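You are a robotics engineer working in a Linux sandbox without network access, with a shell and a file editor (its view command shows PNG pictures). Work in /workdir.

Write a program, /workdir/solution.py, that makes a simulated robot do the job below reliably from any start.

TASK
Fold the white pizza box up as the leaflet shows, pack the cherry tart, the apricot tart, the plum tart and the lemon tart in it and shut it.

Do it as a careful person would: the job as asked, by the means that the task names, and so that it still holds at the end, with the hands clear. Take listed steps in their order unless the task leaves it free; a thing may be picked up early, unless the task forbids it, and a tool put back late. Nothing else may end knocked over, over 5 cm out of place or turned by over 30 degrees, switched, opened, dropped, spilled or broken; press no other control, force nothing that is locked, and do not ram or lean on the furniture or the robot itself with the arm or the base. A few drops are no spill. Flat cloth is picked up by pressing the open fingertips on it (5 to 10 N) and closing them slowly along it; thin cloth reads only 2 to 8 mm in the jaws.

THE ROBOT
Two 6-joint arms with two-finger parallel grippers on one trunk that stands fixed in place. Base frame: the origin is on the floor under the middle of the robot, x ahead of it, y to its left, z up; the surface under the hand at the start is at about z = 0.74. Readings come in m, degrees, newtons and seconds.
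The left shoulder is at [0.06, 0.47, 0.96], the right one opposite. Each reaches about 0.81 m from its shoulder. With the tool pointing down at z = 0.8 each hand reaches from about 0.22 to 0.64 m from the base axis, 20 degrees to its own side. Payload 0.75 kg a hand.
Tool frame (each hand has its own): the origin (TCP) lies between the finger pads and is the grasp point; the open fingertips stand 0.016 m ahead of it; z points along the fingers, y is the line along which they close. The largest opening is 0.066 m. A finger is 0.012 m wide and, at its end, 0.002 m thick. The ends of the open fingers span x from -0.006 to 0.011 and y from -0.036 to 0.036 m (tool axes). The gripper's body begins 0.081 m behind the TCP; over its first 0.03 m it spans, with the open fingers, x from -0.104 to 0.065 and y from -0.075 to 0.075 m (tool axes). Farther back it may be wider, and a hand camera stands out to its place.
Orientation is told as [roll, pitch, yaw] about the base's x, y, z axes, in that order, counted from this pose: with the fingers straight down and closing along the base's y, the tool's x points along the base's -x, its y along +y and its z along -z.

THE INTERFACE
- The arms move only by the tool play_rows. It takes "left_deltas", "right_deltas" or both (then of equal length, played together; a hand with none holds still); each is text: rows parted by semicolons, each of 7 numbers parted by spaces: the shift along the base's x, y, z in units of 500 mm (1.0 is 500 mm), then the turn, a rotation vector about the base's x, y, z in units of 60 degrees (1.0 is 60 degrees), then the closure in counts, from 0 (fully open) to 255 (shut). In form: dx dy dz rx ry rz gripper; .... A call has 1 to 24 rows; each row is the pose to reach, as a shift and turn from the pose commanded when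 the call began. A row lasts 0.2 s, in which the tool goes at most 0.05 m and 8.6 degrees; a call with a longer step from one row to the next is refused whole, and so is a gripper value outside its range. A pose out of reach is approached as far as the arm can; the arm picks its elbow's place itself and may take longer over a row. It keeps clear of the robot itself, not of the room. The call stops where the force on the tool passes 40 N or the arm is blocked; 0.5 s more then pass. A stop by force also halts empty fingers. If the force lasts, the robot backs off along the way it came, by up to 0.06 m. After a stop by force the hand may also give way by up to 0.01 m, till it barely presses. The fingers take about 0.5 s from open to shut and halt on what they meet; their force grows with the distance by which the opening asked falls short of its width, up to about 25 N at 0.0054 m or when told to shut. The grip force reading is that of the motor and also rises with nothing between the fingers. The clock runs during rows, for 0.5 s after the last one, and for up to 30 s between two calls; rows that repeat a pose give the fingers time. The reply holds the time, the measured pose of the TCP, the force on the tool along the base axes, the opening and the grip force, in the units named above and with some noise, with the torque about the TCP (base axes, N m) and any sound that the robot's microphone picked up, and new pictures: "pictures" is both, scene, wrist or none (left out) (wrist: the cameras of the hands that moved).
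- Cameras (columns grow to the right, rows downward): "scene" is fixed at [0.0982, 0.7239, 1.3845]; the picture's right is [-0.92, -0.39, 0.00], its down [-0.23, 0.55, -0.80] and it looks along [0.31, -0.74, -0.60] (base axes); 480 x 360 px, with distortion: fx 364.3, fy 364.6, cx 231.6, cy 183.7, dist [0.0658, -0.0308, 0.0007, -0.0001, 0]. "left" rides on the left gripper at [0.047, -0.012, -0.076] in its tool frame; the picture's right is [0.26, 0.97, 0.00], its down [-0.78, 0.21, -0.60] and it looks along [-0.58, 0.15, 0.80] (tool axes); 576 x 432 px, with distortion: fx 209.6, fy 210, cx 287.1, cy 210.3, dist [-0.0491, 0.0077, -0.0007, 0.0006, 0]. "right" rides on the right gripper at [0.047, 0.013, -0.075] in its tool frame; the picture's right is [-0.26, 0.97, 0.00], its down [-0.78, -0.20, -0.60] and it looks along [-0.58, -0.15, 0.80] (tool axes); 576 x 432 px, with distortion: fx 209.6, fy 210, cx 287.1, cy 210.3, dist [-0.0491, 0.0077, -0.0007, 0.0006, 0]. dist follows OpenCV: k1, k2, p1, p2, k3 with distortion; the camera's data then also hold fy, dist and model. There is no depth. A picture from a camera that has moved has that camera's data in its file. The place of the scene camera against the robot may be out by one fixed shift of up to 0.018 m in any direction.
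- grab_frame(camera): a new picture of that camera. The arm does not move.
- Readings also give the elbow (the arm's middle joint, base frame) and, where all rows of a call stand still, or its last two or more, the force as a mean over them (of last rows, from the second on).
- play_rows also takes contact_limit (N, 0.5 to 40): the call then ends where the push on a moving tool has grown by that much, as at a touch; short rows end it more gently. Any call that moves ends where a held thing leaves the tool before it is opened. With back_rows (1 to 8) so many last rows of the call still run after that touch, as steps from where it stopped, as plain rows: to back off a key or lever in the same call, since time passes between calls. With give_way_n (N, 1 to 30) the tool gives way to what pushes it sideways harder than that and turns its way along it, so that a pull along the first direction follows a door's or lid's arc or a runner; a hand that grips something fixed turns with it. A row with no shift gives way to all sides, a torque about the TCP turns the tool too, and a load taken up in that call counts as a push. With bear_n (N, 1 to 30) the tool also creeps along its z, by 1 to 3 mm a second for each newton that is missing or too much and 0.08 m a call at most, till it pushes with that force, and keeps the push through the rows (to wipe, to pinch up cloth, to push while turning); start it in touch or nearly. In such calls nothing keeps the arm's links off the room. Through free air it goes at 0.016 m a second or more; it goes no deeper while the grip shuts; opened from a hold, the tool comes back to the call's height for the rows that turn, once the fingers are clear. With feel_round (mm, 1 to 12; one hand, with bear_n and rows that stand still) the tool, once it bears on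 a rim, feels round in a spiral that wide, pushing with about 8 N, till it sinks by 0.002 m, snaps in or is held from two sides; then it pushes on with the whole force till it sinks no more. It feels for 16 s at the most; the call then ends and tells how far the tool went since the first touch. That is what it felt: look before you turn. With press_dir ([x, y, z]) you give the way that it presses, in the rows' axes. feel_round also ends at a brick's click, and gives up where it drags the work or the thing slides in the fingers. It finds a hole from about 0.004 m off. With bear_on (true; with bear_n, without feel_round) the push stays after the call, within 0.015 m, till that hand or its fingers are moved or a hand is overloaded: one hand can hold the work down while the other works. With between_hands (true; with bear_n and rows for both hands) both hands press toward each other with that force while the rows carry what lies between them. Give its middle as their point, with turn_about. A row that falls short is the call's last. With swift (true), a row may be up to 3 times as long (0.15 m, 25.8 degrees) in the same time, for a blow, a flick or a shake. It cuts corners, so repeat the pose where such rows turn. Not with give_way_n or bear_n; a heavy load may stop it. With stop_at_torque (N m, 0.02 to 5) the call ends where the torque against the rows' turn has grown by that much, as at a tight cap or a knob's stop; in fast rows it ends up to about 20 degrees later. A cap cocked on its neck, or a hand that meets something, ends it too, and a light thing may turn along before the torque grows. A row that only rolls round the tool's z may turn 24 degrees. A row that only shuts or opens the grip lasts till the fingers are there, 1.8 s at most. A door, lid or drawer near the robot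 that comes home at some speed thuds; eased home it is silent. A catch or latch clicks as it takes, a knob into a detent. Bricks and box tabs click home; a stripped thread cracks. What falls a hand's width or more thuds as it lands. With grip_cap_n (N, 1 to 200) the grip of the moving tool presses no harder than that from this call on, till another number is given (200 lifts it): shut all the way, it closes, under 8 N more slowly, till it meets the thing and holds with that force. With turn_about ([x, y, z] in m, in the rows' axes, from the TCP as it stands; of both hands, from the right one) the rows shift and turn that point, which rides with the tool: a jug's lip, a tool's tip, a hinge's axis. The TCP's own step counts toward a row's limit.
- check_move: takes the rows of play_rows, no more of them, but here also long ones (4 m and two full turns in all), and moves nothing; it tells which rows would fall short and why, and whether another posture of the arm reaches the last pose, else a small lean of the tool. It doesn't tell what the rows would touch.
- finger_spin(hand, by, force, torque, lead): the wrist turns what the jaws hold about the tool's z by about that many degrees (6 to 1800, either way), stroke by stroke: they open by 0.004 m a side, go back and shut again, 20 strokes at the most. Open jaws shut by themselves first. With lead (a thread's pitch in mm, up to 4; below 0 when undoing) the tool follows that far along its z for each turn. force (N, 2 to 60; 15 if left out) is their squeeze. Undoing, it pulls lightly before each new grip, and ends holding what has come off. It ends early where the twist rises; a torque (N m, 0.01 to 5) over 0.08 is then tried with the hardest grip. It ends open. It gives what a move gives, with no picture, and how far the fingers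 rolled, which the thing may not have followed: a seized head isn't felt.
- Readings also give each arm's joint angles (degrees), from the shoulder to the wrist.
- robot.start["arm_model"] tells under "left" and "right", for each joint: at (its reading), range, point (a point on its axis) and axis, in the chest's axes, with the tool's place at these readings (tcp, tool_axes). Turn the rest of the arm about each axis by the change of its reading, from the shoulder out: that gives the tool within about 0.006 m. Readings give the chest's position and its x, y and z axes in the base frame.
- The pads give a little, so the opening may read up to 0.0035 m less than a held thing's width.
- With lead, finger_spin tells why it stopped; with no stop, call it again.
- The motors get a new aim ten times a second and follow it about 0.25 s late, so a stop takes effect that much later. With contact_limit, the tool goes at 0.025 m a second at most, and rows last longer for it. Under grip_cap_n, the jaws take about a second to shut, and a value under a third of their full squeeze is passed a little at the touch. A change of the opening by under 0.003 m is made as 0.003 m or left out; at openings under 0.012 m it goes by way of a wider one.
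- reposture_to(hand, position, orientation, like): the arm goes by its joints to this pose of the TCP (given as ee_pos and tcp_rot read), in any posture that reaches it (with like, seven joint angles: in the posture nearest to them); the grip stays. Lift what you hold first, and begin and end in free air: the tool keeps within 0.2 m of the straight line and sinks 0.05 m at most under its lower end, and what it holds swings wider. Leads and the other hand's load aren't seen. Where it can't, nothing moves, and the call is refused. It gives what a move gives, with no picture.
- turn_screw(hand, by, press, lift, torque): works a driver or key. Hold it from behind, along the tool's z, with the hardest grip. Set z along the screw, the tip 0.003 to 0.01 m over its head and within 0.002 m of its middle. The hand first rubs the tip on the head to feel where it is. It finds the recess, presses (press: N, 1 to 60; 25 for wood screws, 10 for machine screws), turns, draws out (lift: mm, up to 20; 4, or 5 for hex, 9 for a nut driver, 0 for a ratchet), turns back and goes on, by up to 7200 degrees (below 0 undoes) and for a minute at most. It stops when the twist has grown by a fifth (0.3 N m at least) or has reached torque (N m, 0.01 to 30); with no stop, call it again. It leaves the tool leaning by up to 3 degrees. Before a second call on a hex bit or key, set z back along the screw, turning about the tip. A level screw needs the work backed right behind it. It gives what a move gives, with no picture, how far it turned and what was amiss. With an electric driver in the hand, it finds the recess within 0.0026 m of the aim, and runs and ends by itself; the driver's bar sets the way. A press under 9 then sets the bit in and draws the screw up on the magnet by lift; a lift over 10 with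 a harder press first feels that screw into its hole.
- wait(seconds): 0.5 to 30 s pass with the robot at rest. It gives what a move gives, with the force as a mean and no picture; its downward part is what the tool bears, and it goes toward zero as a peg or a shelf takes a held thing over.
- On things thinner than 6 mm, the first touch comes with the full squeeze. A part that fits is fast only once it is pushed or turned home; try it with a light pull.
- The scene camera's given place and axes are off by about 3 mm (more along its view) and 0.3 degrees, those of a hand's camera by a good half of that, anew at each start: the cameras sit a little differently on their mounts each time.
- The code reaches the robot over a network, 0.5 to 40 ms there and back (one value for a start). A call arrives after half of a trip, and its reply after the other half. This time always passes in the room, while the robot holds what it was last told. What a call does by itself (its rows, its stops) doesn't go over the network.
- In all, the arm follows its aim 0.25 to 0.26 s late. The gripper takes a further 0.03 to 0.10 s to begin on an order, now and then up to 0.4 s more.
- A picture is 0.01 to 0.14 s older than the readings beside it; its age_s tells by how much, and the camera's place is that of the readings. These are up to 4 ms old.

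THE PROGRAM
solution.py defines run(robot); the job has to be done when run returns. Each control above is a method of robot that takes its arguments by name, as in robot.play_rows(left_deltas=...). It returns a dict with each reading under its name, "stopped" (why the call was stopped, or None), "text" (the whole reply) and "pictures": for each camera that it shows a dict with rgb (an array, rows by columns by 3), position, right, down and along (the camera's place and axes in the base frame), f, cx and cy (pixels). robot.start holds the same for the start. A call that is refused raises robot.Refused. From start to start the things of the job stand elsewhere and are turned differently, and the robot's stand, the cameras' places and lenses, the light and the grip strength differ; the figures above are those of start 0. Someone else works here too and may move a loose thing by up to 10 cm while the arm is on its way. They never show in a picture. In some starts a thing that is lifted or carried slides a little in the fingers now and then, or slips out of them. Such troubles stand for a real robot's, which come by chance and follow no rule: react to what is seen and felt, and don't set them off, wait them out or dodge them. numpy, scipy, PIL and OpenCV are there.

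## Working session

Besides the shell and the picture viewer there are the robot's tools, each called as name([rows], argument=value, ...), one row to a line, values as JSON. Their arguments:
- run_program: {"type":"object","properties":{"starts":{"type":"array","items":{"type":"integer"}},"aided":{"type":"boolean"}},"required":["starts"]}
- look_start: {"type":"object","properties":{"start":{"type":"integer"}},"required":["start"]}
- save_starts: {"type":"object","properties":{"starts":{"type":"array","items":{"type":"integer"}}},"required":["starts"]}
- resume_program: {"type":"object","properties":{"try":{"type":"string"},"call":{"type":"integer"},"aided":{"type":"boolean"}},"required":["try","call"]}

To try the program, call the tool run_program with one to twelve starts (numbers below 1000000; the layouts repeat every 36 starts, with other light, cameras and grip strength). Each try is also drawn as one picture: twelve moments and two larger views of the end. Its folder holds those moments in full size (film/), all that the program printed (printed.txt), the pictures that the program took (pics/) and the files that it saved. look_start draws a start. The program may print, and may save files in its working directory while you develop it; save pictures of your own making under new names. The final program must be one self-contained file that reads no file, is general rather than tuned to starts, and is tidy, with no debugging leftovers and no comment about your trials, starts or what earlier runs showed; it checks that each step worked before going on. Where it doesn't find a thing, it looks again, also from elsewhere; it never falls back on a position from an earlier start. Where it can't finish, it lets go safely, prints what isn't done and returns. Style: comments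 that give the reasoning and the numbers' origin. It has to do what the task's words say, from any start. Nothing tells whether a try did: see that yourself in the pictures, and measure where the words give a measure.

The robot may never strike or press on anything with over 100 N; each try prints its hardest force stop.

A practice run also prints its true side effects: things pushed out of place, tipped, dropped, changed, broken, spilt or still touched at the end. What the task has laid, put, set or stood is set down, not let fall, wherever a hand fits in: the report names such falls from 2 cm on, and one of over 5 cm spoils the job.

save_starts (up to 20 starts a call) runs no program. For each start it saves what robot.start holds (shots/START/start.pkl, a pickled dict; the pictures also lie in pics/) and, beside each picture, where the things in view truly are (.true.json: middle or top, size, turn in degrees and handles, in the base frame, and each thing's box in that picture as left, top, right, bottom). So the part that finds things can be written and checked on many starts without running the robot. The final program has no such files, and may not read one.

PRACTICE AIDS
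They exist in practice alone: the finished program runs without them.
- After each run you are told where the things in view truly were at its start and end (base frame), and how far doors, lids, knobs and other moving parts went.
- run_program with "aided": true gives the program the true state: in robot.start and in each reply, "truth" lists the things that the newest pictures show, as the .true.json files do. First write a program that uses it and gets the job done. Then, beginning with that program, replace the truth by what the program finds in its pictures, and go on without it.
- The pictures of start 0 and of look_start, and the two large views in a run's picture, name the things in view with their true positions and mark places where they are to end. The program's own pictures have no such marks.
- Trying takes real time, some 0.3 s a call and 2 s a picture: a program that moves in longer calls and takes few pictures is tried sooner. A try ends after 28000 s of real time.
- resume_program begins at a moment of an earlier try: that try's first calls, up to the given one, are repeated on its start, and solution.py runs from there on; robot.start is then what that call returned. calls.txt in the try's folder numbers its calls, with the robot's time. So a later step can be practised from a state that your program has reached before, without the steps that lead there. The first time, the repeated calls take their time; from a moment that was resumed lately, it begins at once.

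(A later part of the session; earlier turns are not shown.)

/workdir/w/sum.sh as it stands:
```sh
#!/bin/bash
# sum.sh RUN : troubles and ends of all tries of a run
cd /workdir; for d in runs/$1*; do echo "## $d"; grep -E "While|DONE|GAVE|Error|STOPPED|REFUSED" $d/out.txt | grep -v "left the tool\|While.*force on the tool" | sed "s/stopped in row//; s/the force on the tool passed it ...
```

run_program(starts=[52,1024,49,51,57,59,60,61,62,63,64,65], aided=true)

```text
start 52: the program ran to its end; ended at 1213 s after 718 calls; force stops 0; side effects: none; picture: runs/129_start52/film.png
truly, at the start (base frame, m): white pizza box middle [0.331, -0.021, 0.741], turned 5.0 degrees; cherry tart middle [0.284, 0.434, 0.751], turned 54.0 degrees; white pizza box inside top [0.331, -0.019, 0.743], turned 5.0 degrees; apricot tart middle [0.412, -0.323, 0.751], turned 23.0 degrees; plum tart middle [0.503, 0.345, 0.751], turned 16.0 degrees; lemon tart middle [0.311, -0.349, 0.751], turned 172.0 degrees; white pizza box front wall middle [0.342, -0.141, 0.741], turned to -0.0 degrees (shut 90.0, open 0.0); white pizza box wall top middle [0.344, -0.169, 0.741], turned to -0.0 degrees (shut 90.0, open 0.0); white pizza box inner wall middle [0.347, -0.195, 0.741], turned to 0.0 degrees (shut 90.0, open 0.0); white pizza box left front ear middle [0.227, -0.153, 0.741], turned to -0.0 degrees (shut 90.0, open 0.0); white pizza box right front ear middle [0.457, -0.133, 0.741], turned to -0.0 degrees (shut 90.0, open 0.0); white pizza box left side middle [0.216, -0.031, 0.741], turned to 0.0 degrees (shut 90.0, open 0.0); white pizza box lid middle [0.311, 0.214, 0.741], turned to 0.0 degrees (shut 90.0, open 0.0); white pizza box back wall middle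 [0.321, 0.099, 0.741], turned to -0.0 degrees (shut 90.0, open 0.0); white pizza box right side middle [0.447, -0.011, 0.741], turned to 0.0 degrees (shut 90.0, open 0.0); white pizza box left lid wing middle [0.205, 0.208, 0.741], turned to 0.0 degrees (shut 90.0, open 0.0)
truly, at the end (base frame, m): white pizza box inside top [0.408, -0.032, 0.743], turned -2.0 degrees; white pizza box wall top middle [0.405, -0.127, 0.79], turned to 88.8 degrees (shut 90.0, open 0.0); white pizza box front wall middle [0.404, -0.131, 0.766], turned to 89.4 degrees (shut 90.0, open 0.0); white pizza box inner wall middle [0.405, -0.124, 0.766], turned to 90.6 degrees (shut 90.0, open 0.0); white pizza box back wall middle [0.412, 0.064, 0.766], turned to 87.5 degrees (shut 90.0, open 0.0)
truly, parts that move: white pizza box front wall turns from 90 (shut) to 0 (open) degrees: -0 at the start, -0.2 to 90.1 on the way, 89.4 at the end; white pizza box wall top turns from 90 (shut) to 0 (open) degrees: -0 at the start, -0.4 to 107.8 on the way, 88.8 at the end; white pizza box inner wall turns from 90 (shut) to 0 (open) degrees: 0 at the start, 0 to 108.6 on the way, 90.6 at the end; white pizza box left front ear turns from 90 (shut) to 0 (open) degrees: -0 at the start, -7.7 to 148.7 on the way, 89.6 at the end; white pizza box right front ear turns from 90 (shut) to 0 (open) degrees: -0 at the start, -8 to 148.5 on the way, 89.6 at the end; white pizza box left side turns from 90 (shut) to 0 (open) degrees: 0 at the start, 0 to 140.8 on the way, 89.6 at the end; white pizza box lid turns from 90 (shut) to 0 (open) degrees: 0 at the start, -1.4 to 94.6 on the way, 94.6 at the end; white pizza box back wall turns from 90 (shut) to 0 (open) degrees: -0 at the start, -0.4 to 90.5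 on the way, 87.5 at the end

start 1024: the program ran to its end; ended at 1367 s after 794 calls; force stops 1, the hardest at 40 N; side effects: none; picture: runs/129_start1024/film.png
truly, at the start (base frame, m): white pizza box middle [0.331, -0.021, 0.741], turned 5.0 degrees; cherry tart middle [0.284, 0.434, 0.751], turned 54.0 degrees; white pizza box inside top [0.331, -0.019, 0.743], turned 5.0 degrees; apricot tart middle [0.412, -0.323, 0.751], turned 23.0 degrees; plum tart middle [0.503, 0.345, 0.751], turned 16.0 degrees; lemon tart middle [0.311, -0.349, 0.751], turned 172.0 degrees; white pizza box front wall middle [0.342, -0.141, 0.741], turned to -0.0 degrees (shut 90.0, open 0.0); white pizza box wall top middle [0.344, -0.169, 0.741], turned to -0.0 degrees (shut 90.0, open 0.0); white pizza box inner wall middle [0.347, -0.195, 0.741], turned to 0.0 degrees (shut 90.0, open 0.0); white pizza box left front ear middle [0.227, -0.153, 0.741], turned to -0.0 degrees (shut 90.0, open 0.0); white pizza box right front ear middle [0.457, -0.133, 0.741], turned to -0.0 degrees (shut 90.0, open 0.0); white pizza box back wall middle [0.321, 0.099, 0.741], turned to -0.0 degrees (shut 90.0, open 0.0); white pizza box left back ear middle [0.206, 0.089, 0.741], turned to 0.0 degrees (shut 90.0, open 0.0); white pizza box left side middle [0.216, -0.031, 0.741], turned to 0.0 degrees (shut 90.0, open 0.0); white pizza box lid middle [0.311, 0.214, 0.741], turned to 0.0 degrees (shut 90.0, open 0.0); white pizza box left lid wing middle [0.205, 0.208, 0.741], turned to 0.0 degrees (shut 90.0, open 0.0)
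truly, at the end (base frame, m): white pizza box inside top [0.41, -0.041, 0.743], turned -6.0 degrees; white pizza box wall top middle [0.4, -0.136, 0.79], turned to 85.2 degrees (shut 90.0, open 0.0); white pizza box front wall middle [0.399, -0.139, 0.766], turned to 89.4 degrees (shut 90.0, open 0.0); white pizza box inner wall middle [0.4, -0.132, 0.766], turned to 94.0 degrees (shut 90.0, open 0.0)
truly, parts that move: white pizza box front wall turns from 90 (shut) to 0 (open) degrees: -0 at the start, -0.2 to 89.9 on the way, 89.4 at the end; white pizza box wall top turns from 90 (shut) to 0 (open) degrees: -0 at the start, -0.6 to 107 on the way, 85.2 at the end; white pizza box inner wall turns from 90 (shut) to 0 (open) degrees: 0 at the start, 0 to 108.6 on the way, 94 at the end; white pizza box left front ear turns from 90 (shut) to 0 (open) degrees: -0 at the start, -8.1 to 147.5 on the way, 89.6 at the end; white pizza box right front ear turns from 90 (shut) to 0 (open) degrees: -0 at the start, -8 to 147.1 on the way, 89.6 at the end; white pizza box back wall turns from 90 (shut) to 0 (open) degrees: -0 at the start, -0.2 to 90.5 on the way, 87.6 at the end; white pizza box left back ear turns from 90 (shut) to 0 (open) degrees: 0 at the start, -8.2 to 164 on the way, 89.4 at the end; white pizza box left side turns from 90 (shut) to 0 (open) degrees: 0 at the start, 0 to 140.7 on the way, 89.6 at the end

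start 49: the program ran to its end; ended at 565 s after 375 calls; force stops 1, the hardest at 40 N; side effects: tart box is still touched; picture: runs/129_start49/film.png
truly, at the start (base frame, m): white pizza box middle [0.478, -0.02, 0.741], turned 18.0 degrees; cherry tart middle [0.337, 0.39, 0.751], turned 130.0 degrees; white pizza box inside top [0.477, -0.018, 0.743], turned 18.0 degrees; apricot tart middle [0.343, -0.406, 0.751], turned 6.0 degrees; plum tart middle [0.517, 0.395, 0.751], turned -109.0 degrees; lemon tart middle [0.419, -0.315, 0.751], turned -156.0 degrees; white pizza box left side middle [0.367, -0.055, 0.741], turned to 0.0 degrees (shut 90.0, open 0.0); white pizza box left front ear middle [0.405, -0.171, 0.741], turned to -0.0 degrees (shut 90.0, open 0.0); white pizza box left back ear middle [0.331, 0.06, 0.741], turned to 0.0 degrees (shut 90.0, open 0.0); white pizza box left lid wing middle [0.304, 0.177, 0.741], turned to 0.0 degrees (shut 90.0, open 0.0); white pizza box front wall middle [0.514, -0.135, 0.741], turned to -0.0 degrees (shut 90.0, open 0.0); white pizza box lid middle [0.406, 0.206, 0.741], turned to 0.0 degrees (shut 90.0, open 0.0); white pizza box back wall middle [0.441, 0.096, 0.741], turned to -0.0 degrees (shut 90.0, open 0.0); white pizza box wall top middle [0.522, -0.161, 0.741], turned to -0.0 degrees (shut 90.0, open 0.0); white pizza box inner wall middle [0.531, -0.187, 0.741], turned to 0.0 degrees (shut 90.0, open 0.0); white pizza box lid flap middle [0.373, 0.311, 0.741], turned to 0.0 degrees (shut 90.0, open 0.0)
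truly, at the end (base frame, m): white pizza box middle [0.468, -0.257, 1.036], turned -78.0 degrees; cherry tart middle [0.337, 0.39, 0.751], turned 130.0 degrees; white pizza box inside top [0.469, -0.255, 1.037], turned -78.0 degrees; apricot tart middle [0.374, -0.467, 0.751], turned -9.0 degrees; plum tart middle [0.529, 0.426, 0.751], turned -105.0 degrees; lemon tart middle [0.513, -0.376, 0.751], turned -167.0 degrees; white pizza box left front ear middle [0.35, -0.268, 0.93], turned to -0.2 degrees (shut 90.0, open 0.0); white pizza box left side middle [0.445, -0.196, 0.957], turned to 69.0 degrees (shut 90.0, open 0.0); white pizza box front wall middle [0.374, -0.328, 1.009], turned to 0.2 degrees (shut 90.0, open 0.0); white pizza box wall top middle [0.353, -0.344, 1.003], turned to 0.2 degrees (shut 90.0, open 0.0); white pizza box inner wall middle [0.332, -0.36, 0.997], turned to -0.0 degrees (shut 90.0, open 0.0); white pizza box left back ear middle [0.538, -0.126, 0.983], turned to -0.1 degrees (shut 90.0, open 0.0); white pizza box right front ear middle [0.368, -0.359, 1.104], turned to -0.7 degrees (shut 90.0, open 0.0); white pizza box right side middle [0.463, -0.287, 1.131], turned to 76.4 degrees (shut 90.0, open 0.0); white pizza box back wall middle [0.563, -0.187, 1.062], turned to -2.0 degrees (shut 90.0, open 0.0); white pizza box right back ear middle [0.557, -0.216, 1.158], turned to -0.8 degrees (shut 90.0, open 0.0)
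truly, parts that move: white pizza box left side turns from 90 (shut) to 0 (open) degrees: 0 at the start, 0 to 134 on the way, 69 at the end; white pizza box left front ear turns from 90 (shut) to 0 (open) degrees: -0 at the start, -0.2 to 0.3 on the way, -0.2 at the end; white pizza box left back ear turns from 90 (shut) to 0 (open) degrees: 0 at the start, -0.1 to 0.1 on the way, -0.1 at the end; white pizza box left lid wing turns from 90 (shut) to 0 (open) degrees: 0 at the start, 0 to 0.2 on the way, 0.2 at the end; white pizza box front wall turns from 90 (shut) to 0 (open) degrees: -0 at the start, -0 to 0.5 on the way, 0.2 at the end; white pizza box lid turns from 90 (shut) to 0 (open) degrees: 0 at the start, 0 to 0.1 on the way, 0 at the end; white pizza box back wall turns from 90 (shut) to 0 (open) degrees: -0 at the start, -2.4 to 0.8 on the way, -2 at the end; white pizza box wall top turns from 90 (shut) to 0 (open) degrees: -0 at the start, -0 to 0.4 on the way, 0.2 at the end

start 51: the program ran to its end; ended at 1344 s after 776 calls; force stops 1, the hardest at 40 N; side effects: none; picture: runs/129_start51/film.png
truly, at the start (base frame, m): white pizza box middle [0.462, 0.102, 0.741], turned 8.0 degrees; cherry tart middle [0.431, 0.541, 0.751], turned -93.0 degrees; white pizza box inside top [0.462, 0.104, 0.743], turned 8.0 degrees; apricot tart middle [0.498, -0.236, 0.751], turned -40.0 degrees; plum tart middle [0.614, 0.501, 0.751], turned 6.0 degrees; lemon tart middle [0.607, -0.351, 0.751], turned 52.0 degrees; white pizza box left front ear middle [0.364, -0.035, 0.741], turned to -0.0 degrees (shut 90.0, open 0.0); white pizza box lid middle [0.43, 0.336, 0.741], turned to 0.0 degrees (shut 90.0, open 0.0);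 white pizza box left lid wing middle [0.325, 0.325, 0.741], turned to 0.0 degrees (shut 90.0, open 0.0); white pizza box left side middle [0.348, 0.086, 0.741], turned to 0.0 degrees (shut 90.0, open 0.0); white pizza box lid flap middle [0.415, 0.446, 0.741], turned to 0.0 degrees (shut 90.0, open 0.0); white pizza box right lid wing middle [0.534, 0.354, 0.741], turned to 0.0 degrees (shut 90.0, open 0.0); white pizza box back wall middle [0.446, 0.222, 0.741], turned to -0.0 degrees (shut 90.0, open 0.0); white pizza box wall top middle [0.482, -0.045, 0.741], turned to -0.0 degrees (shut 90.0, open 0.0); white pizza box front wall middle [0.479, -0.018, 0.741], turned to -0.0 degrees (shut 90.0, open 0.0); white pizza box inner wall middle [0.486, -0.071, 0.741], turned to 0.0 degrees (shut 90.0, open 0.0)
truly, at the end (base frame, m): white pizza box inside top [0.41, -0.035, 0.743], turned -3.0 degrees; white pizza box wall top middle [0.405, -0.13, 0.79], turned to 86.3 degrees (shut 90.0, open 0.0); white pizza box front wall middle [0.405, -0.133, 0.766], turned to 89.5 degrees (shut 90.0, open 0.0); white pizza box inner wall middle [0.405, -0.126, 0.766], turned to 94.0 degrees (shut 90.0, open 0.0); white pizza box back wall middle [0.414, 0.061, 0.766], turned to 88.4 degrees (shut 90.0, open 0.0)
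truly, parts that move: white pizza box left front ear turns from 90 (shut) to 0 (open) degrees: -0 at the start, -9.6 to 146.5 on the way, 89.6 at the end; white pizza box lid turns from 90 (shut) to 0 (open) degrees: 0 at the start, -1.3 to 94.2 on the way, 93.7 at the end; white pizza box left lid wing turns from 90 (shut) to 0 (open) degrees: 0 at the start, 0 to 159.9 on the way, 87.8 at the end; white pizza box left side turns from 90 (shut) to 0 (open) degrees: 0 at the start, 0 to 141.9 on the way, 89.5 at the end; white pizza box lid flap turns from 90 (shut) to 0 (open) degrees: 0 at the start, 0 to 108.8 on the way, 84.9 at the end; white pizza box right lid wing turns from 90 (shut) to 0 (open) degrees: 0 at the start, 0 to 161.8 on the way, 87.8 at the end; white pizza box back wall turns from 90 (shut) to 0 (open) degrees: -0 at the start, -0.4 to 90.5 on the way, 88.4 at the end; white pizza box wall top turns from 90 (shut) to 0 (open) degrees: -0 at the start, -0.7 to 106.5 on the way, 86.3 at the end

start 57: the program ran to its end; ended at 1392 s after 841 calls; force stops 6, the hardest at 40 N; side effects: none; picture: runs/129_start57/film.png
truly, at the start (base frame, m): white pizza box middle [0.434, -0.171, 0.741], turned 23.0 degrees; cherry tart middle [0.39, 0.402, 0.751], turned -170.0 degrees; white pizza box inside top [0.433, -0.169, 0.743], turned 23.0 degrees; apricot tart middle [0.405, -0.471, 0.751], turned 91.0 degrees; plum tart middle [0.326, 0.291, 0.751], turned -99.0 degrees; lemon tart middle [0.582, -0.445, 0.751], turned 114.0 degrees; white pizza box lid middle [0.341, 0.046, 0.741], turned to -0.0 degrees (shut 90.0, open 0.0); white pizza box lid flap middle [0.298, 0.149, 0.741], turned to 0.0 degrees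 (shut 90.0, open 0.0); white pizza box right lid wing middle [0.437, 0.091, 0.741], turned to 0.0 degrees (shut 90.0, open 0.0); white pizza box left lid wing middle [0.243, 0.008, 0.741], turned to 0.0 degrees (shut 90.0, open 0.0); white pizza box left side middle [0.328, -0.216, 0.741], turned to 0.0 degrees (shut 90.0, open 0.0); white pizza box back wall middle [0.387, -0.06, 0.741], turned to -0.0 degrees (shut 90.0, open 0.0); white pizza box left front ear middle [0.376, -0.329, 0.741], turned to -0.0 degrees (shut 90.0, open 0.0); white pizza box front wall middle [0.481, -0.282, 0.741], turned to -0.0 degrees (shut 90.0, open 0.0); white pizza box right back ear middle [0.493, -0.015, 0.741], turned to 0.0 degrees (shut 90.0, open 0.0); white pizza box wall top middle [0.492, -0.307, 0.741], turned to -0.0 degrees (shut 90.0, open 0.0)
truly, at the end (base frame, m): white pizza box inside top [0.412, -0.035, 0.743], turned -2.0 degrees; white pizza box wall top middle [0.409, -0.13, 0.79], turned to 88.0 degrees (shut 90.0, open 0.0); white pizza box front wall middle [0.409, -0.134, 0.766], turned to 89.4 degrees (shut 90.0, open 0.0); white pizza box inner wall middle [0.409, -0.127, 0.766], turned to 91.4 degrees (shut 90.0, open 0.0); white pizza box back wall middle [0.415, 0.061, 0.766], turned to 87.5 degrees (shut 90.0, open 0.0)
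truly, parts that move: white pizza box lid turns from 90 (shut) to 0 (open) degrees: -0 at the start, -1.4 to 94.6 on the way, 94.6 at the end; white pizza box lid flap turns from 90 (shut) to 0 (open) degrees: 0 at the start, 0 to 109.3 on the way, 84.9 at the end; white pizza box right lid wing turns from 90 (shut) to 0 (open) degrees: 0 at the start, 0 to 159.5 on the way, 87.8 at the end; white pizza box left lid wing turns from 90 (shut) to 0 (open) degrees: 0 at the start, 0 to 158.4 on the way, 87.9 at the end; white pizza box left side turns from 90 (shut) to 0 (open) degrees: 0 at the start, 0 to 141.4 on the way, 89.6 at the end; white pizza box back wall turns from 90 (shut) to 0 (open) degrees: -0 at the start, -1.1 to 90.5 on the way, 87.5 at the end; white pizza box left front ear turns from 90 (shut) to 0 (open) degrees: -0 at the start, -8.9 to 148.7 on the way, 89.6 at the end; white pizza box front wall turns from 90 (shut) to 0 (open) degrees: -0 at the start, -0.2 to 91.3 on the way, 89.4 at the end

start 59: the program ran to its end; ended at 1722 s after 1056 calls; force stops 3, the hardest at 44 N; side effects: none; picture: runs/129_start59/film.png
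truly, at the start (base frame, m): white pizza box middle [0.378, -0.105, 0.741], turned 21.0 degrees; cherry tart middle [0.233, 0.311, 0.751], turned 131.0 degrees; white pizza box inside top [0.378, -0.104, 0.743], turned 21.0 degrees; apricot tart middle [0.341, -0.454, 0.751], turned -116.0 degrees; plum tart middle [0.34, 0.315, 0.751], turned -159.0 degrees; lemon tart middle [0.573, -0.438, 0.751], turned 83.0 degrees; white pizza box back wall middle [0.336, 0.008, 0.741], turned to -0.0 degrees (shut 90.0, open 0.0); white pizza box right back ear middle [0.444, 0.048, 0.741], turned to 0.0 degrees (shut 90.0, open 0.0); white pizza box lid middle [0.296, 0.116, 0.741], turned to 0.0 degrees (shut 90.0, open 0.0); white pizza box left front ear middle [0.313, -0.26, 0.741], turned to -0.0 degrees (shut 90.0, open 0.0); white pizza box right lid wing middle [0.394, 0.156, 0.741], turned to 0.0 degrees (shut 90.0, open 0.0); white pizza box front wall middle [0.421, -0.218, 0.741], turned to -0.0 degrees (shut 90.0, open 0.0); white pizza box wall top middle [0.43, -0.244, 0.741], turned to -0.0 degrees (shut 90.0, open 0.0); white pizza box left back ear middle [0.228, -0.033, 0.741], turned to 0.0 degrees (shut 90.0, open 0.0); white pizza box inner wall middle [0.44, -0.269, 0.741], turned to 0.0 degrees (shut 90.0, open 0.0); white pizza box left side middle [0.27, -0.146, 0.741], turned to 0.0 degrees (shut 90.0, open 0.0)
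truly, at the end (base frame, m): white pizza box inside top [0.41, -0.034, 0.743], turned -3.0 degrees; white pizza box wall top middle [0.405, -0.129, 0.79], turned to 84.1 degrees (shut 90.0, open 0.0); white pizza box front wall middle [0.405, -0.133, 0.766], turned to 89.4 degrees (shut 90.0, open 0.0); white pizza box inner wall middle [0.405, -0.126, 0.767], turned to 95.0 degrees (shut 90.0, open 0.0); white pizza box back wall middle [0.415, 0.061, 0.766], turned to 87.9 degrees (shut 90.0, open 0.0)
truly, parts that move: white pizza box back wall turns from 90 (shut) to 0 (open) degrees: -0 at the start, -0.7 to 90.5 on the way, 87.9 at the end; white pizza box right back ear turns from 90 (shut) to 0 (open) degrees: 0 at the start, -7.6 to 168.9 on the way, 89.4 at the end; white pizza box lid turns from 90 (shut) to 0 (open) degrees: 0 at the start, -1.4 to 94.2 on the way, 94.2 at the end; white pizza box left front ear turns from 90 (shut) to 0 (open) degrees: -0 at the start, -8.6 to 147.1 on the way, 89.6 at the end; white pizza box right lid wing turns from 90 (shut) to 0 (open) degrees: 0 at the start, -0.2 to 162.4 on the way, 87.8 at the end; white pizza box front wall turns from 90 (shut) to 0 (open) degrees: -0 at the start, -0.2 to 90.1 on the way, 89.4 at the end; white pizza box wall top turns from 90 (shut) to 0 (open) degrees: -0 at the start, -0.5 to 107.8 on the way, 84.1 at the end; white pizza box left back ear turns from 90 (shut) to 0 (open) degrees: 0 at the start, -8.6 to 163 on the way, 89.4 at the end

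start 60: the program ran to its end; ended at 1292 s after 746 calls; force stops 2, the hardest at 40 N; side effects: none; picture: runs/129_start60/film.png
truly, at the start (base frame, m): white pizza box middle [0.386, -0.046, 0.741], turned 18.0 degrees; cherry tart middle [0.398, 0.374, 0.751], turned -65.0 degrees; white pizza box inside top [0.386, -0.045, 0.743], turned 18.0 degrees; apricot tart middle [0.41, -0.424, 0.751], turned 125.0 degrees; plum tart middle [0.551, 0.295, 0.751], turned -167.0 degrees; lemon tart middle [0.609, -0.405, 0.751], turned -50.0 degrees; white pizza box left front ear middle [0.316, -0.199, 0.741], turned to -0.0 degrees (shut 90.0, open 0.0); white pizza box left side middle [0.277, -0.083, 0.741], turned to 0.0 degrees (shut 90.0, open 0.0); white pizza box front wall middle [0.425, -0.161, 0.741], turned to -0.0 degrees (shut 90.0, open 0.0); white pizza box wall top middle [0.433, -0.187, 0.741], turned to -0.0 degrees (shut 90.0, open 0.0); white pizza box inner wall middle [0.442, -0.212, 0.741], turned to 0.0 degrees (shut 90.0, open 0.0); white pizza box left back ear middle [0.239, 0.031, 0.741], turned to 0.0 degrees (shut 90.0, open 0.0); white pizza box back wall middle [0.348, 0.068, 0.741], turned to -0.0 degrees (shut 90.0, open 0.0); white pizza box right front ear middle [0.535, -0.126, 0.741], turned to -0.0 degrees (shut 90.0, open 0.0); white pizza box left lid wing middle [0.21, 0.147, 0.741], turned to 0.0 degrees (shut 90.0, open 0.0); white pizza box right side middle [0.496, -0.01, 0.741], turned to 0.0 degrees (shut 90.0, open 0.0)
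truly, at the end (base frame, m): white pizza box inside top [0.412, -0.031, 0.743], turned -1.0 degrees; white pizza box wall top middle [0.411, -0.127, 0.79], turned to 83.8 degrees (shut 90.0, open 0.0); white pizza box front wall middle [0.411, -0.13, 0.766], turned to 89.4 degrees (shut 90.0, open 0.0); white pizza box inner wall middle [0.411, -0.123, 0.767], turned to 95.3 degrees (shut 90.0, open 0.0); white pizza box back wall middle [0.413, 0.065, 0.766], turned to 87.5 degrees (shut 90.0, open 0.0)
truly, parts that move: white pizza box left front ear turns from 90 (shut) to 0 (open) degrees: -0 at the start, -9.3 to 146.7 on the way, 89.6 at the end; white pizza box left side turns from 90 (shut) to 0 (open) degrees: 0 at the start, 0 to 141.7 on the way, 89.6 at the end; white pizza box front wall turns from 90 (shut) to 0 (open) degrees: -0 at the start, -0.2 to 90.1 on the way, 89.4 at the end; white pizza box wall top turns from 90 (shut) to 0 (open) degrees: -0 at the start, -0.2 to 106.7 on the way, 83.8 at the end; white pizza box inner wall turns from 90 (shut) to 0 (open) degrees: 0 at the start, 0 to 109 on the way, 95.3 at the end; white pizza box left back ear turns from 90 (shut) to 0 (open) degrees: 0 at the start, -9.4 to 165.3 on the way, 89.6 at the end; white pizza box back wall turns from 90 (shut) to 0 (open) degrees: -0 at the start, -0.3 to 90.5 on the way, 87.5 at the end; white pizza box right front ear turns from 90 (shut) to 0 (open) degrees: -0 at the start, -8.6 to 150.8 on the way, 89.6 at the end

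start 61: the program ran to its end; ended at 1232 s after 728 calls; force stops 1, the hardest at 40 N; side effects: none; picture: runs/129_start61/film.png
truly, at the start (base frame, m): white pizza box middle [0.379, -0.05, 0.741], turned 8.0 degrees; cherry tart middle [0.429, 0.393, 0.751], turned 160.0 degrees; white pizza box inside top [0.379, -0.048, 0.743], turned 8.0 degrees; apricot tart middle [0.333, -0.448, 0.751], turned 126.0 degrees; plum tart middle [0.543, 0.35, 0.751], turned -66.0 degrees; lemon tart middle [0.652, -0.234, 0.751], turned -169.0 degrees; white pizza box wall top middle [0.401, -0.196, 0.741], turned to -0.0 degrees (shut 90.0, open 0.0); white pizza box inner wall middle [0.405, -0.223, 0.741], turned to 0.0 degrees (shut 90.0, open 0.0); white pizza box front wall middle [0.397, -0.169, 0.741], turned to -0.0 degrees (shut 90.0, open 0.0); white pizza box left front ear middle [0.283, -0.188, 0.741], turned to -0.0 degrees (shut 90.0, open 0.0); white pizza box lid middle [0.344, 0.184, 0.741], turned to 0.0 degrees (shut 90.0, open 0.0); white pizza box back wall middle [0.361, 0.07, 0.741], turned to -0.0 degrees (shut 90.0, open 0.0); white pizza box left lid wing middle [0.239, 0.171, 0.741], turned to 0.0 degrees (shut 90.0, open 0.0); white pizza box left back ear middle [0.247, 0.052, 0.741], turned to 0.0 degrees (shut 90.0, open 0.0); white pizza box right front ear middle [0.511, -0.154, 0.741], turned to -0.0 degrees (shut 90.0, open 0.0); white pizza box right lid wing middle [0.449, 0.203, 0.741], turned to 0.0 degrees (shut 90.0, open 0.0)
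truly, at the end (base frame, m): white pizza box inside top [0.421, -0.034, 0.743], turned -3.0 degrees; white pizza box wall top middle [0.417, -0.129, 0.79], turned to 83.7 degrees (shut 90.0, open 0.0); white pizza box front wall middle [0.417, -0.132, 0.766], turned to 89.5 degrees (shut 90.0, open 0.0); white pizza box inner wall middle [0.417, -0.125, 0.767], turned to 95.8 degrees (shut 90.0, open 0.0); white pizza box back wall middle [0.426, 0.062, 0.766], turned to 87.5 degrees (shut 90.0, open 0.0); pizza box leaflet middle [0.747, 0.166, 0.873], turned -82.0 degrees
truly, parts that move: white pizza box wall top turns from 90 (shut) to 0 (open) degrees: -0 at the start, -0.3 to 107.5 on the way, 83.7 at the end; white pizza box inner wall turns from 90 (shut) to 0 (open) degrees: 0 at the start, 0 to 108.4 on the way, 95.8 at the end; white pizza box front wall turns from 90 (shut) to 0 (open) degrees: -0 at the start, -0.2 to 90.5 on the way, 89.5 at the end; white pizza box left front ear turns from 90 (shut) to 0 (open) degrees: -0 at the start, -8.7 to 146.7 on the way, 89.6 at the end; white pizza box lid turns from 90 (shut) to 0 (open) degrees: 0 at the start, -1.3 to 94.6 on the way, 94.6 at the end; white pizza box back wall turns from 90 (shut) to 0 (open) degrees: -0 at the start, -0.5 to 90.5 on the way, 87.5 at the end; white pizza box left lid wing turns from 90 (shut) to 0 (open) degrees: 0 at the start, 0 to 156.9 on the way, 87.8 at the end; white pizza box left back ear turns from 90 (shut) to 0 (open) degrees: 0 at the start, -8.8 to 165.2 on the way, 89.4 at the end

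start 62: the program ran to its end; ended at 1367 s after 815 calls; force stops 1, the hardest at 40 N; side effects: none; picture: runs/129_start62/film.png
truly, at the start (base frame, m): white pizza box middle [0.419, 0.02, 0.741], turned -14.0 degrees; cherry tart middle [0.263, 0.307, 0.751], turned -2.0 degrees; white pizza box inside top [0.42, 0.022, 0.743], turned -14.0 degrees; apricot tart middle [0.31, -0.305, 0.751], turned 55.0 degrees; plum tart middle [0.285, 0.431, 0.751], turned -53.0 degrees; white pizza box inner wall middle [0.377, -0.15, 0.741], turned to 0.0 degrees (shut 90.0, open 0.0); white pizza box wall top middle [0.384, -0.124, 0.741], turned to -0.0 degrees (shut 90.0, open 0.0); white pizza box front wall middle [0.39, -0.097, 0.741], turned to -0.0 degrees (shut 90.0, open 0.0); white pizza box left front ear middle [0.278, -0.071, 0.741], turned to -0.0 degrees (shut 90.0, open 0.0); white pizza box left back ear middle [0.337, 0.165, 0.741], turned to 0.0 degrees (shut 90.0, open 0.0); white pizza box left side middle [0.307, 0.048, 0.741], turned to 0.0 degrees (shut 90.0, open 0.0); white pizza box back wall middle [0.449, 0.137, 0.741], turned to -0.0 degrees (shut 90.0, open 0.0); white pizza box right front ear middle [0.502, -0.127, 0.741], turned to -0.0 degrees (shut 90.0, open 0.0); white pizza box left lid wing middle [0.375, 0.278, 0.741], turned to 0.0 degrees (shut 90.0, open 0.0); white pizza box lid middle [0.477, 0.249, 0.741], turned to 0.0 degrees (shut 90.0, open 0.0); white pizza box right side middle [0.532, -0.008, 0.741], turned to 0.0 degrees (shut 90.0, open 0.0)
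truly, at the end (base frame, m): white pizza box inside top [0.412, -0.032, 0.743], turned -3.0 degrees; white pizza box wall top middle [0.407, -0.127, 0.79], turned to 89.1 degrees (shut 90.0, open 0.0); white pizza box front wall middle [0.407, -0.13, 0.766], turned to 89.4 degrees (shut 90.0, open 0.0); white pizza box inner wall middle [0.407, -0.123, 0.766], turned to 90.2 degrees (shut 90.0, open 0.0); white pizza box back wall middle [0.416, 0.064, 0.766], turned to 87.5 degrees (shut 90.0, open 0.0)
truly, parts that move: white pizza box inner wall turns from 90 (shut) to 0 (open) degrees: 0 at the start, 0 to 108.6 on the way, 90.2 at the end; white pizza box wall top turns from 90 (shut) to 0 (open) degrees: -0 at the start, -0 to 107.9 on the way, 89.1 at the end; white pizza box front wall turns from 90 (shut) to 0 (open) degrees: -0 at the start, -0.2 to 90.5 on the way, 89.4 at the end; white pizza box left front ear turns from 90 (shut) to 0 (open) degrees: -0 at the start, -7 to 148.6 on the way, 89.6 at the end; white pizza box left back ear turns from 90 (shut) to 0 (open) degrees: 0 at the start, -7.1 to 166.3 on the way, 89.5 at the end; white pizza box left side turns from 90 (shut) to 0 (open) degrees: 0 at the start, 0 to 140.4 on the way, 89.6 at the end; white pizza box back wall turns from 90 (shut) to 0 (open) degrees: -0 at the start, -0.6 to 90.5 on the way, 87.5 at the end; white pizza box right front ear turns from 90 (shut) to 0 (open) degrees: -0 at the start, -6.9 to 147.1 on the way, 89.6 at the end

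start 63: the program ran to its end; ended at 1341 s after 772 calls; force stops 0; side effects: none; picture: runs/129_start63/film.png
truly, at the start (base frame, m): white pizza box middle [0.435, -0.112, 0.741], turned -6.0 degrees; cherry tart middle [0.437, 0.486, 0.751], turned 131.0 degrees; white pizza box inside top [0.435, -0.11, 0.743], turned -6.0 degrees; apricot tart middle [0.559, -0.45, 0.751], turned -118.0 degrees; plum tart middle [0.37, 0.331, 0.751], turned 153.0 degrees; lemon tart middle [0.396, -0.383, 0.751], turned -141.0 degrees; white pizza box left lid wing middle [0.357, 0.138, 0.741], turned to 0.0 degrees (shut 90.0, open 0.0); white pizza box left back ear middle [0.334, 0.02, 0.741], turned to 0.0 degrees (shut 90.0, open 0.0); white pizza box left front ear middle [0.307, -0.221, 0.741], turned to -0.0 degrees (shut 90.0, open 0.0); white pizza box front wall middle [0.422, -0.232, 0.741], turned to -0.0 degrees (shut 90.0, open 0.0); white pizza box wall top middle [0.418, -0.259, 0.741], turned to -0.0 degrees (shut 90.0, open 0.0); white pizza box inner wall middle [0.415, -0.286, 0.741], turned to 0.0 degrees (shut 90.0, open 0.0); white pizza box lid middle [0.462, 0.123, 0.741], turned to 0.0 degrees (shut 90.0, open 0.0); white pizza box back wall middle [0.449, 0.008, 0.741], turned to -0.0 degrees (shut 90.0, open 0.0); white pizza box left side middle [0.32, -0.099, 0.741], turned to 0.0 degrees (shut 90.0, open 0.0); white pizza box lid flap middle [0.474, 0.233, 0.741], turned to 0.0 degrees (shut 90.0, open 0.0)
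truly, at the end (base frame, m): white pizza box inside top [0.413, -0.037, 0.743], turned -2.0 degrees; white pizza box wall top middle [0.41, -0.132, 0.79], turned to 83.8 degrees (shut 90.0, open 0.0); white pizza box front wall middle [0.41, -0.135, 0.766], turned to 89.4 degrees (shut 90.0, open 0.0); white pizza box inner wall middle [0.411, -0.128, 0.767], turned to 95.3 degrees (shut 90.0, open 0.0); white pizza box back wall middle [0.416, 0.059, 0.766], turned to 87.5 degrees (shut 90.0, open 0.0)
truly, parts that move: white pizza box left lid wing turns from 90 (shut) to 0 (open) degrees: 0 at the start, 0 to 155.7 on the way, 87.8 at the end; white pizza box left back ear turns from 90 (shut) to 0 (open) degrees: 0 at the start, -7.8 to 161.8 on the way, 89.4 at the end; white pizza box left front ear turns from 90 (shut) to 0 (open) degrees: -0 at the start, -7.7 to 149.1 on the way, 89.6 at the end; white pizza box front wall turns from 90 (shut) to 0 (open) degrees: -0 at the start, -0.2 to 90.5 on the way, 89.4 at the end; white pizza box wall top turns from 90 (shut) to 0 (open) degrees: -0 at the start, -0.1 to 107.3 on the way, 83.8 at the end; white pizza box inner wall turns from 90 (shut) to 0 (open) degrees: 0 at the start, 0 to 107.9 on the way, 95.3 at the end; white pizza box lid turns from 90 (shut) to 0 (open) degrees: 0 at the start, -1.3 to 94.6 on the way, 94.6 at the end; white pizza box back wall turns from 90 (shut) to 0 (open) degrees: -0 at the start, -0.4 to 90.5 on the way, 87.5 at the end

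start 64: the program ran to its end; ended at 1156 s after 662 calls; force stops 0; side effects: none; picture: runs/129_start64/film.png
truly, at the start (base frame, m): white pizza box middle [0.423, -0.06, 0.741], turned -10.0 degrees; cherry tart middle [0.495, 0.477, 0.751], turned -35.0 degrees; white pizza box inside top [0.423, -0.058, 0.743], turned -10.0 degrees; apricot tart middle [0.376, -0.367, 0.751], turned -86.0 degrees; plum tart middle [0.335, 0.419, 0.751], turned 63.0 degrees; lemon tart middle [0.631, -0.32, 0.751], turned 42.0 degrees; white pizza box left lid wing middle [0.362, 0.195, 0.741], turned to 0.0 degrees (shut 90.0, open 0.0); white pizza box left back ear middle [0.331, 0.079, 0.741], turned to 0.0 degrees (shut 90.0, open 0.0); white pizza box lid middle [0.465, 0.173, 0.741], turned to 0.0 degrees (shut 90.0, open 0.0); white pizza box back wall middle [0.445, 0.059, 0.741], turned to -0.0 degrees (shut 90.0, open 0.0); white pizza box left front ear middle [0.287, -0.159, 0.741], turned to -0.0 degrees (shut 90.0, open 0.0); white pizza box front wall middle [0.401, -0.179, 0.741], turned to -0.0 degrees (shut 90.0, open 0.0); white pizza box wall top middle [0.397, -0.206, 0.741], turned to -0.0 degrees (shut 90.0, open 0.0); white pizza box inner wall middle [0.392, -0.232, 0.741], turned to 0.0 degrees (shut 90.0, open 0.0); white pizza box left side middle [0.309, -0.039, 0.741], turned to 0.0 degrees (shut 90.0, open 0.0); white pizza box lid flap middle [0.485, 0.282, 0.741], turned to 0.0 degrees (shut 90.0, open 0.0)
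truly, at the end (base frame, m): white pizza box inside top [0.419, -0.046, 0.743], turned -3.0 degrees; white pizza box wall top middle [0.413, -0.141, 0.79], turned to 85.7 degrees (shut 90.0, open 0.0); white pizza box front wall middle [0.413, -0.144, 0.766], turned to 89.4 degrees (shut 90.0, open 0.0); white pizza box inner wall middle [0.413, -0.137, 0.766], turned to 93.5 degrees (shut 90.0, open 0.0)
truly, parts that move: white pizza box left lid wing turns from 90 (shut) to 0 (open) degrees: 0 at the start, 0 to 162.5 on the way, 88.4 at the end; white pizza box left back ear turns from 90 (shut) to 0 (open) degrees: 0 at the start, -8.6 to 164.5 on the way, 89.4 at the end; white pizza box lid turns from 90 (shut) to 0 (open) degrees: 0 at the start, -1.3 to 94.3 on the way, 94.3 at the end; white pizza box back wall turns from 90 (shut) to 0 (open) degrees: -0 at the start, -0.5 to 90.5 on the way, 87.8 at the end; white pizza box left front ear turns from 90 (shut) to 0 (open) degrees: -0 at the start, -8.5 to 149.6 on the way, 89.6 at the end; white pizza box front wall turns from 90 (shut) to 0 (open) degrees: -0 at the start, -0.2 to 89.6 on the way, 89.4 at the end; white pizza box wall top turns from 90 (shut) to 0 (open) degrees: -0 at the start, -0.6 to 106.1 on the way, 85.7 at the end; white pizza box inner wall turns from 90 (shut) to 0 (open) degrees: 0 at the start, 0 to 100.8 on the way, 93.5 at the end

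start 65: the program ran to its end; ended at 1262 s after 737 calls; force stops 1, the hardest at 40 N; side effects: none; picture: runs/129_start65/film.png
truly, at the start (base frame, m): white pizza box middle [0.359, -0.089, 0.741], turned 24.0 degrees; cherry tart middle [0.357, 0.329, 0.751], turned 38.0 degrees; white pizza box inside top [0.358, -0.088, 0.743], turned 24.0 degrees; apricot tart middle [0.341, -0.56, 0.751], turned 79.0 degrees; plum tart middle [0.545, 0.288, 0.751], turned 119.0 degrees; lemon tart middle [0.484, -0.46, 0.751], turned 174.0 degrees; white pizza box back wall middle [0.31, 0.021, 0.741], turned to -0.0 degrees (shut 90.0, open 0.0); white pizza box right back ear middle [0.416, 0.067, 0.741], turned to 0.0 degrees (shut 90.0, open 0.0); white pizza box lid middle [0.264, 0.127, 0.741], turned to -0.0 degrees (shut 90.0, open 0.0); white pizza box right lid wing middle [0.359, 0.172, 0.741], turned to 0.0 degrees (shut 90.0, open 0.0); white pizza box right side middle [0.465, -0.043, 0.741], turned to 0.0 degrees (shut 90.0, open 0.0); white pizza box left back ear middle [0.205, -0.026, 0.741], turned to 0.0 degrees (shut 90.0, open 0.0); white pizza box inner wall middle [0.429, -0.25, 0.741], turned to 0.0 degrees (shut 90.0, open 0.0); white pizza box wall top middle [0.419, -0.225, 0.741], turned to -0.0 degrees (shut 90.0, open 0.0); white pizza box left front ear middle [0.302, -0.248, 0.741], turned to -0.0 degrees (shut 90.0, open 0.0); white pizza box front wall middle [0.408, -0.2, 0.741], turned to -0.0 degrees (shut 90.0, open 0.0)
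truly, at the end (base frame, m): white pizza box inside top [0.417, -0.032, 0.743], turned -1.0 degrees; white pizza box wall top middle [0.415, -0.128, 0.79], turned to 82.5 degrees (shut 90.0, open 0.0); white pizza box front wall middle [0.415, -0.131, 0.766], turned to 89.4 degrees (shut 90.0, open 0.0); white pizza box inner wall middle [0.415, -0.124, 0.767], turned to 96.5 degrees (shut 90.0, open 0.0); white pizza box back wall middle [0.418, 0.064, 0.766], turned to 87.5 degrees (shut 90.0, open 0.0)
truly, parts that move: white pizza box back wall turns from 90 (shut) to 0 (open) degrees: -0 at the start, -0.7 to 90.5 on the way, 87.5 at the end; white pizza box right back ear turns from 90 (shut) to 0 (open) degrees: 0 at the start, -7 to 169.4 on the way, 89.4 at the end; white pizza box lid turns from 90 (shut) to 0 (open) degrees: -0 at the start, -1.4 to 94.5 on the way, 94.5 at the end; white pizza box right lid wing turns from 90 (shut) to 0 (open) degrees: 0 at the start, 0 to 162.1 on the way, 87.8 at the end; white pizza box right side turns from 90 (shut) to 0 (open) degrees: 0 at the start, 0 to 140.1 on the way, 89.6 at the end; white pizza box left back ear turns from 90 (shut) to 0 (open) degrees: 0 at the start, -11.8 to 161.2 on the way, 89.4 at the end; white pizza box inner wall turns from 90 (shut) to 0 (open) degrees: 0 at the start, -0.1 to 108.6 on the way, 96.5 at the end; white pizza box wall top turns from 90 (shut) to 0 (open) degrees: -0 at the start, -0.4 to 103.9 on the way, 82.5 at the end
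```

```bash
cd /workdir && bash w/sum.sh 129 14; grep -n -A22 -m1 "STEP 3" runs/129_start49/out.txt | cut -c1-220
```

```text
## runs/129_start1024
      1 While folding the lid's wings: the box has slid from its station.
      1 482 STOPPED ['set_to', 'bite']  5 (left hand): F 40 N 
      1 While packing the plum tart: the plum tart has been moved.
      1 DONE 790 pics 174 real 895 {'front': 89, 'top': 85, 'inner': 94, 'back': 88, 'lid': 94, 'flap': 85, 
## runs/129_start49
      1 144 STOPPED ['set_to', 'bite']  5 (right hand): F 40 N 
      1 While raising the sides: the box is not where it was.
      9 While raising the sides: the box is not in sight.
      1 GAVE UP
## runs/129_start51
      1 568 STOPPED ['set_to', 'bite']  4 (left hand): F 40 N 
      1 DONE 772 pics 164 real 882 {'front': 90, 'top': 86, 'inner': 94, 'back': 88, 'lid': 94, 'flap': 85, 
## runs/129_start52
      1 DONE 714 pics 157 real 836 {'front': 89, 'top': 89, 'inner': 91, 'back': 88, 'lid': 95, 'flap': 85, 
## runs/129_start57
      1 368 STOPPED ['set_to', 'stand_up']  2 (left hand): F 40 N 
      1 422 STOPPED ['set_to', 'bite']  4 (left hand): F 40 N 
      1 436 STOPPED ['set_to', 'bite']  4 (left hand): F 40 N 
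      1 While folding the lid's wings: the box has slid from its station.
      1 507 STOPPED ['set_to', 'bite']  3 (left hand): F 40 N 
      1 558 STOPPED ['set_to', 'fold_over']  4 (left hand): F 40 N 
      1 603 STOPPED ['set_to', 'bite']  3 (left hand): F 40 N 
      1 While packing the lemon tart: the lemon tart has been moved.
      1 DONE 837 pics 190 real 914 {'front': 89, 'top': 88, 'inner': 91, 'back': 88, 'lid': 95, 'flap': 85, 
## runs/129_start59
      1 While letting go: the cherry tart is not in the fingers.
      2 While placing the blank: the box is not where it was.
      1 176 STOPPED ['centre', 'drag']  5 (right hand): F 44 N 
      1 372 STOPPED ['set_to', 'stand_up']  10 (right hand): F 40 N 
      1 While folding the lid's wings: the box has slid from its station.
      1 752 STOPPED ['set_to', 'bite']  3 (left hand): F 40 N 
      1 DONE 1052 pics 249 real 1098 {'front': 89, 'top': 84, 'inner': 95, 'back': 88, 'lid': 94, 'flap': 86, 
## runs/129_start60
      1 184 STOPPED ['set_to', 'bite']  3 (right hand): F 40 N 
      1 198 STOPPED ['set_to', 'bite']  4 (right hand): F 40 N 
      1 DONE 742 pics 157 real 835 {'front': 89, 'top': 84, 'inner': 95, 'back': 88, 'lid': 94, 'flap': 85, 
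## runs/129_start61
      1 499 STOPPED ['set_to', 'fold_over']  5 (left hand): F 40 N 
      1 DONE 724 pics 159 real 801 {'front': 90, 'top': 84, 'inner': 96, 'back': 88, 'lid': 95, 'flap': 85, 
## runs/129_start62
      1 495 STOPPED ['set_to', 'bite']  5 (left hand): F 40 N 
      2 While packing the cherry tart: the cherry tart has been moved.
      1 DONE 811 pics 178 real 890 {'front': 89, 'top': 89, 'inner': 90, 'back': 88, 'lid': 95, 'flap': 85, 
## runs/129_start63
      1 While folding and locking the front wall: the tabs have not clicked into their slots.
      1 DONE 768 pics 158 real 857 {'front': 89, 'top': 84, 'inner': 95, 'back': 88, 'lid': 95, 'flap': 85, 
## runs/129_start64
      1 DONE 658 pics 142 real 750 {'front': 89, 'top': 86, 'inner': 94, 'back': 88, 'lid': 94, 'flap': 85, 
## runs/129_start65
      1 While placing the blank: the apricot tart has been moved.
      1 445 STOPPED ['set_to', 'bite']  4 (left hand): F 40 N 
      1 DONE 733 pics 159 real 817 {'front': 89, 'top': 82, 'inner': 96, 'back': 88, 'lid': 94, 'flap': 85, 
37:== STEP 3 raising the sides call 175 t284 real 245 level 0.0 0.4 
38-180   measure/observe rr q0.99 box 408 -109 -4.9 err -2.8 -3.9 0.1 play 0.23
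39-188 STOPPED ['set_to', 'bite'] stopped in row 5 (right hand): the held thing left the tool; the commanded pose is now the measured one
40-196   measure/observe rr q0.99 box 406 -110 -5.7 err -2.1 -3.9 0.3 side-=5.5~1(5.4) play 0.26
41-212   measure/observe rr q0.98 box 410 -108 -5.4 err -2.3 -3.5 -0.4 side-=27.2~1(27.9) play 0.30
42-228   measure/observe rr q0.31 box 408 -105 -5.4 err 41.0 -6.2 0.6 side-=24.6~1(69.2) play 0.31
43-228   measure/observe rr q0.32 box 408 -100 -5.4 err 41.1 -1.3 0.6 side-=25.2~1(69.2) play 0.29
44-228   measure/observe rr q0.32 box 408 -100 -5.4 err 41.2 -1.2 0.6 side-=24.9~1(69.2) play 0.31
45-228   measure/observe rr q0.30 box 406 -119 -5.3 err 39.2 -19.6 0.7 side-=25.4~1(69.2) play 0.29
46-228   measure/observe rr q0.02 box 420 -110 -2.0 err 52.8 -10.6 4.0 side-=51.2~14(69.2) play 0.30
47-228   measure/observe rr q0.07 box 388 -101 -9.1 err 20.9 -2.2 -3.1 side-=51.2~14(69.2) play 0.31
48-While raising the sides: the box is not where it was.
49-238   <module>/find_box_again slr q0.03 box 414 -113 -2.5 err -39.3 242.3 92.5 side-=51.2~14(69.1) play 0.03
50-238   <module>/find_box_again slr q0.03 box 480 -239 -9.2 err 27.0 116.4 85.8 side-=51.2~14(69.1) play 0.05
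51-245   <module>/find_box_again slr q0.02 box 410 -112 -5.3 err -54.6 149.1 77.7 side-=51.2~14(69.1) play 0.07
52-245   <module>/find_box_again slr q0.04 box 475 -193 -7.0 err 10.1 67.7 76.0 side-=51.2~14(69.1) play 0.12
53-While raising the sides: the box is not in sight.
54-254   <module>/find_box_again slr q0.03 box 412 -113 -2.6 err -40.0 243.0 91.4 side-=51.2~14(69.1) play 0.06
55-254   <module>/find_box_again slr q0.02 box 473 -240 -14.8 err 21.2 116.2 79.2 side-=51.2~14(69.1) play 0.06
56-261   <module>/find_box_again slr q0.03 box 411 -113 -4.5 err -54.5 147.4 76.5 side-=51.2~14(69.1) play 0.12
57-261   <module>/find_box_again slr q0.04 box 480 -204 -10.3 err 13.7 55.6 70.7 side-=51.2~14(69.1) play 0.09
58-While raising the sides: the box is not in sight.
59-270   <module>/find_box_again slr q0.03 box 414 -114 -3.3 err -38.9 240.7 89.7 side-=51.2~14(69.1) play 0.02
```

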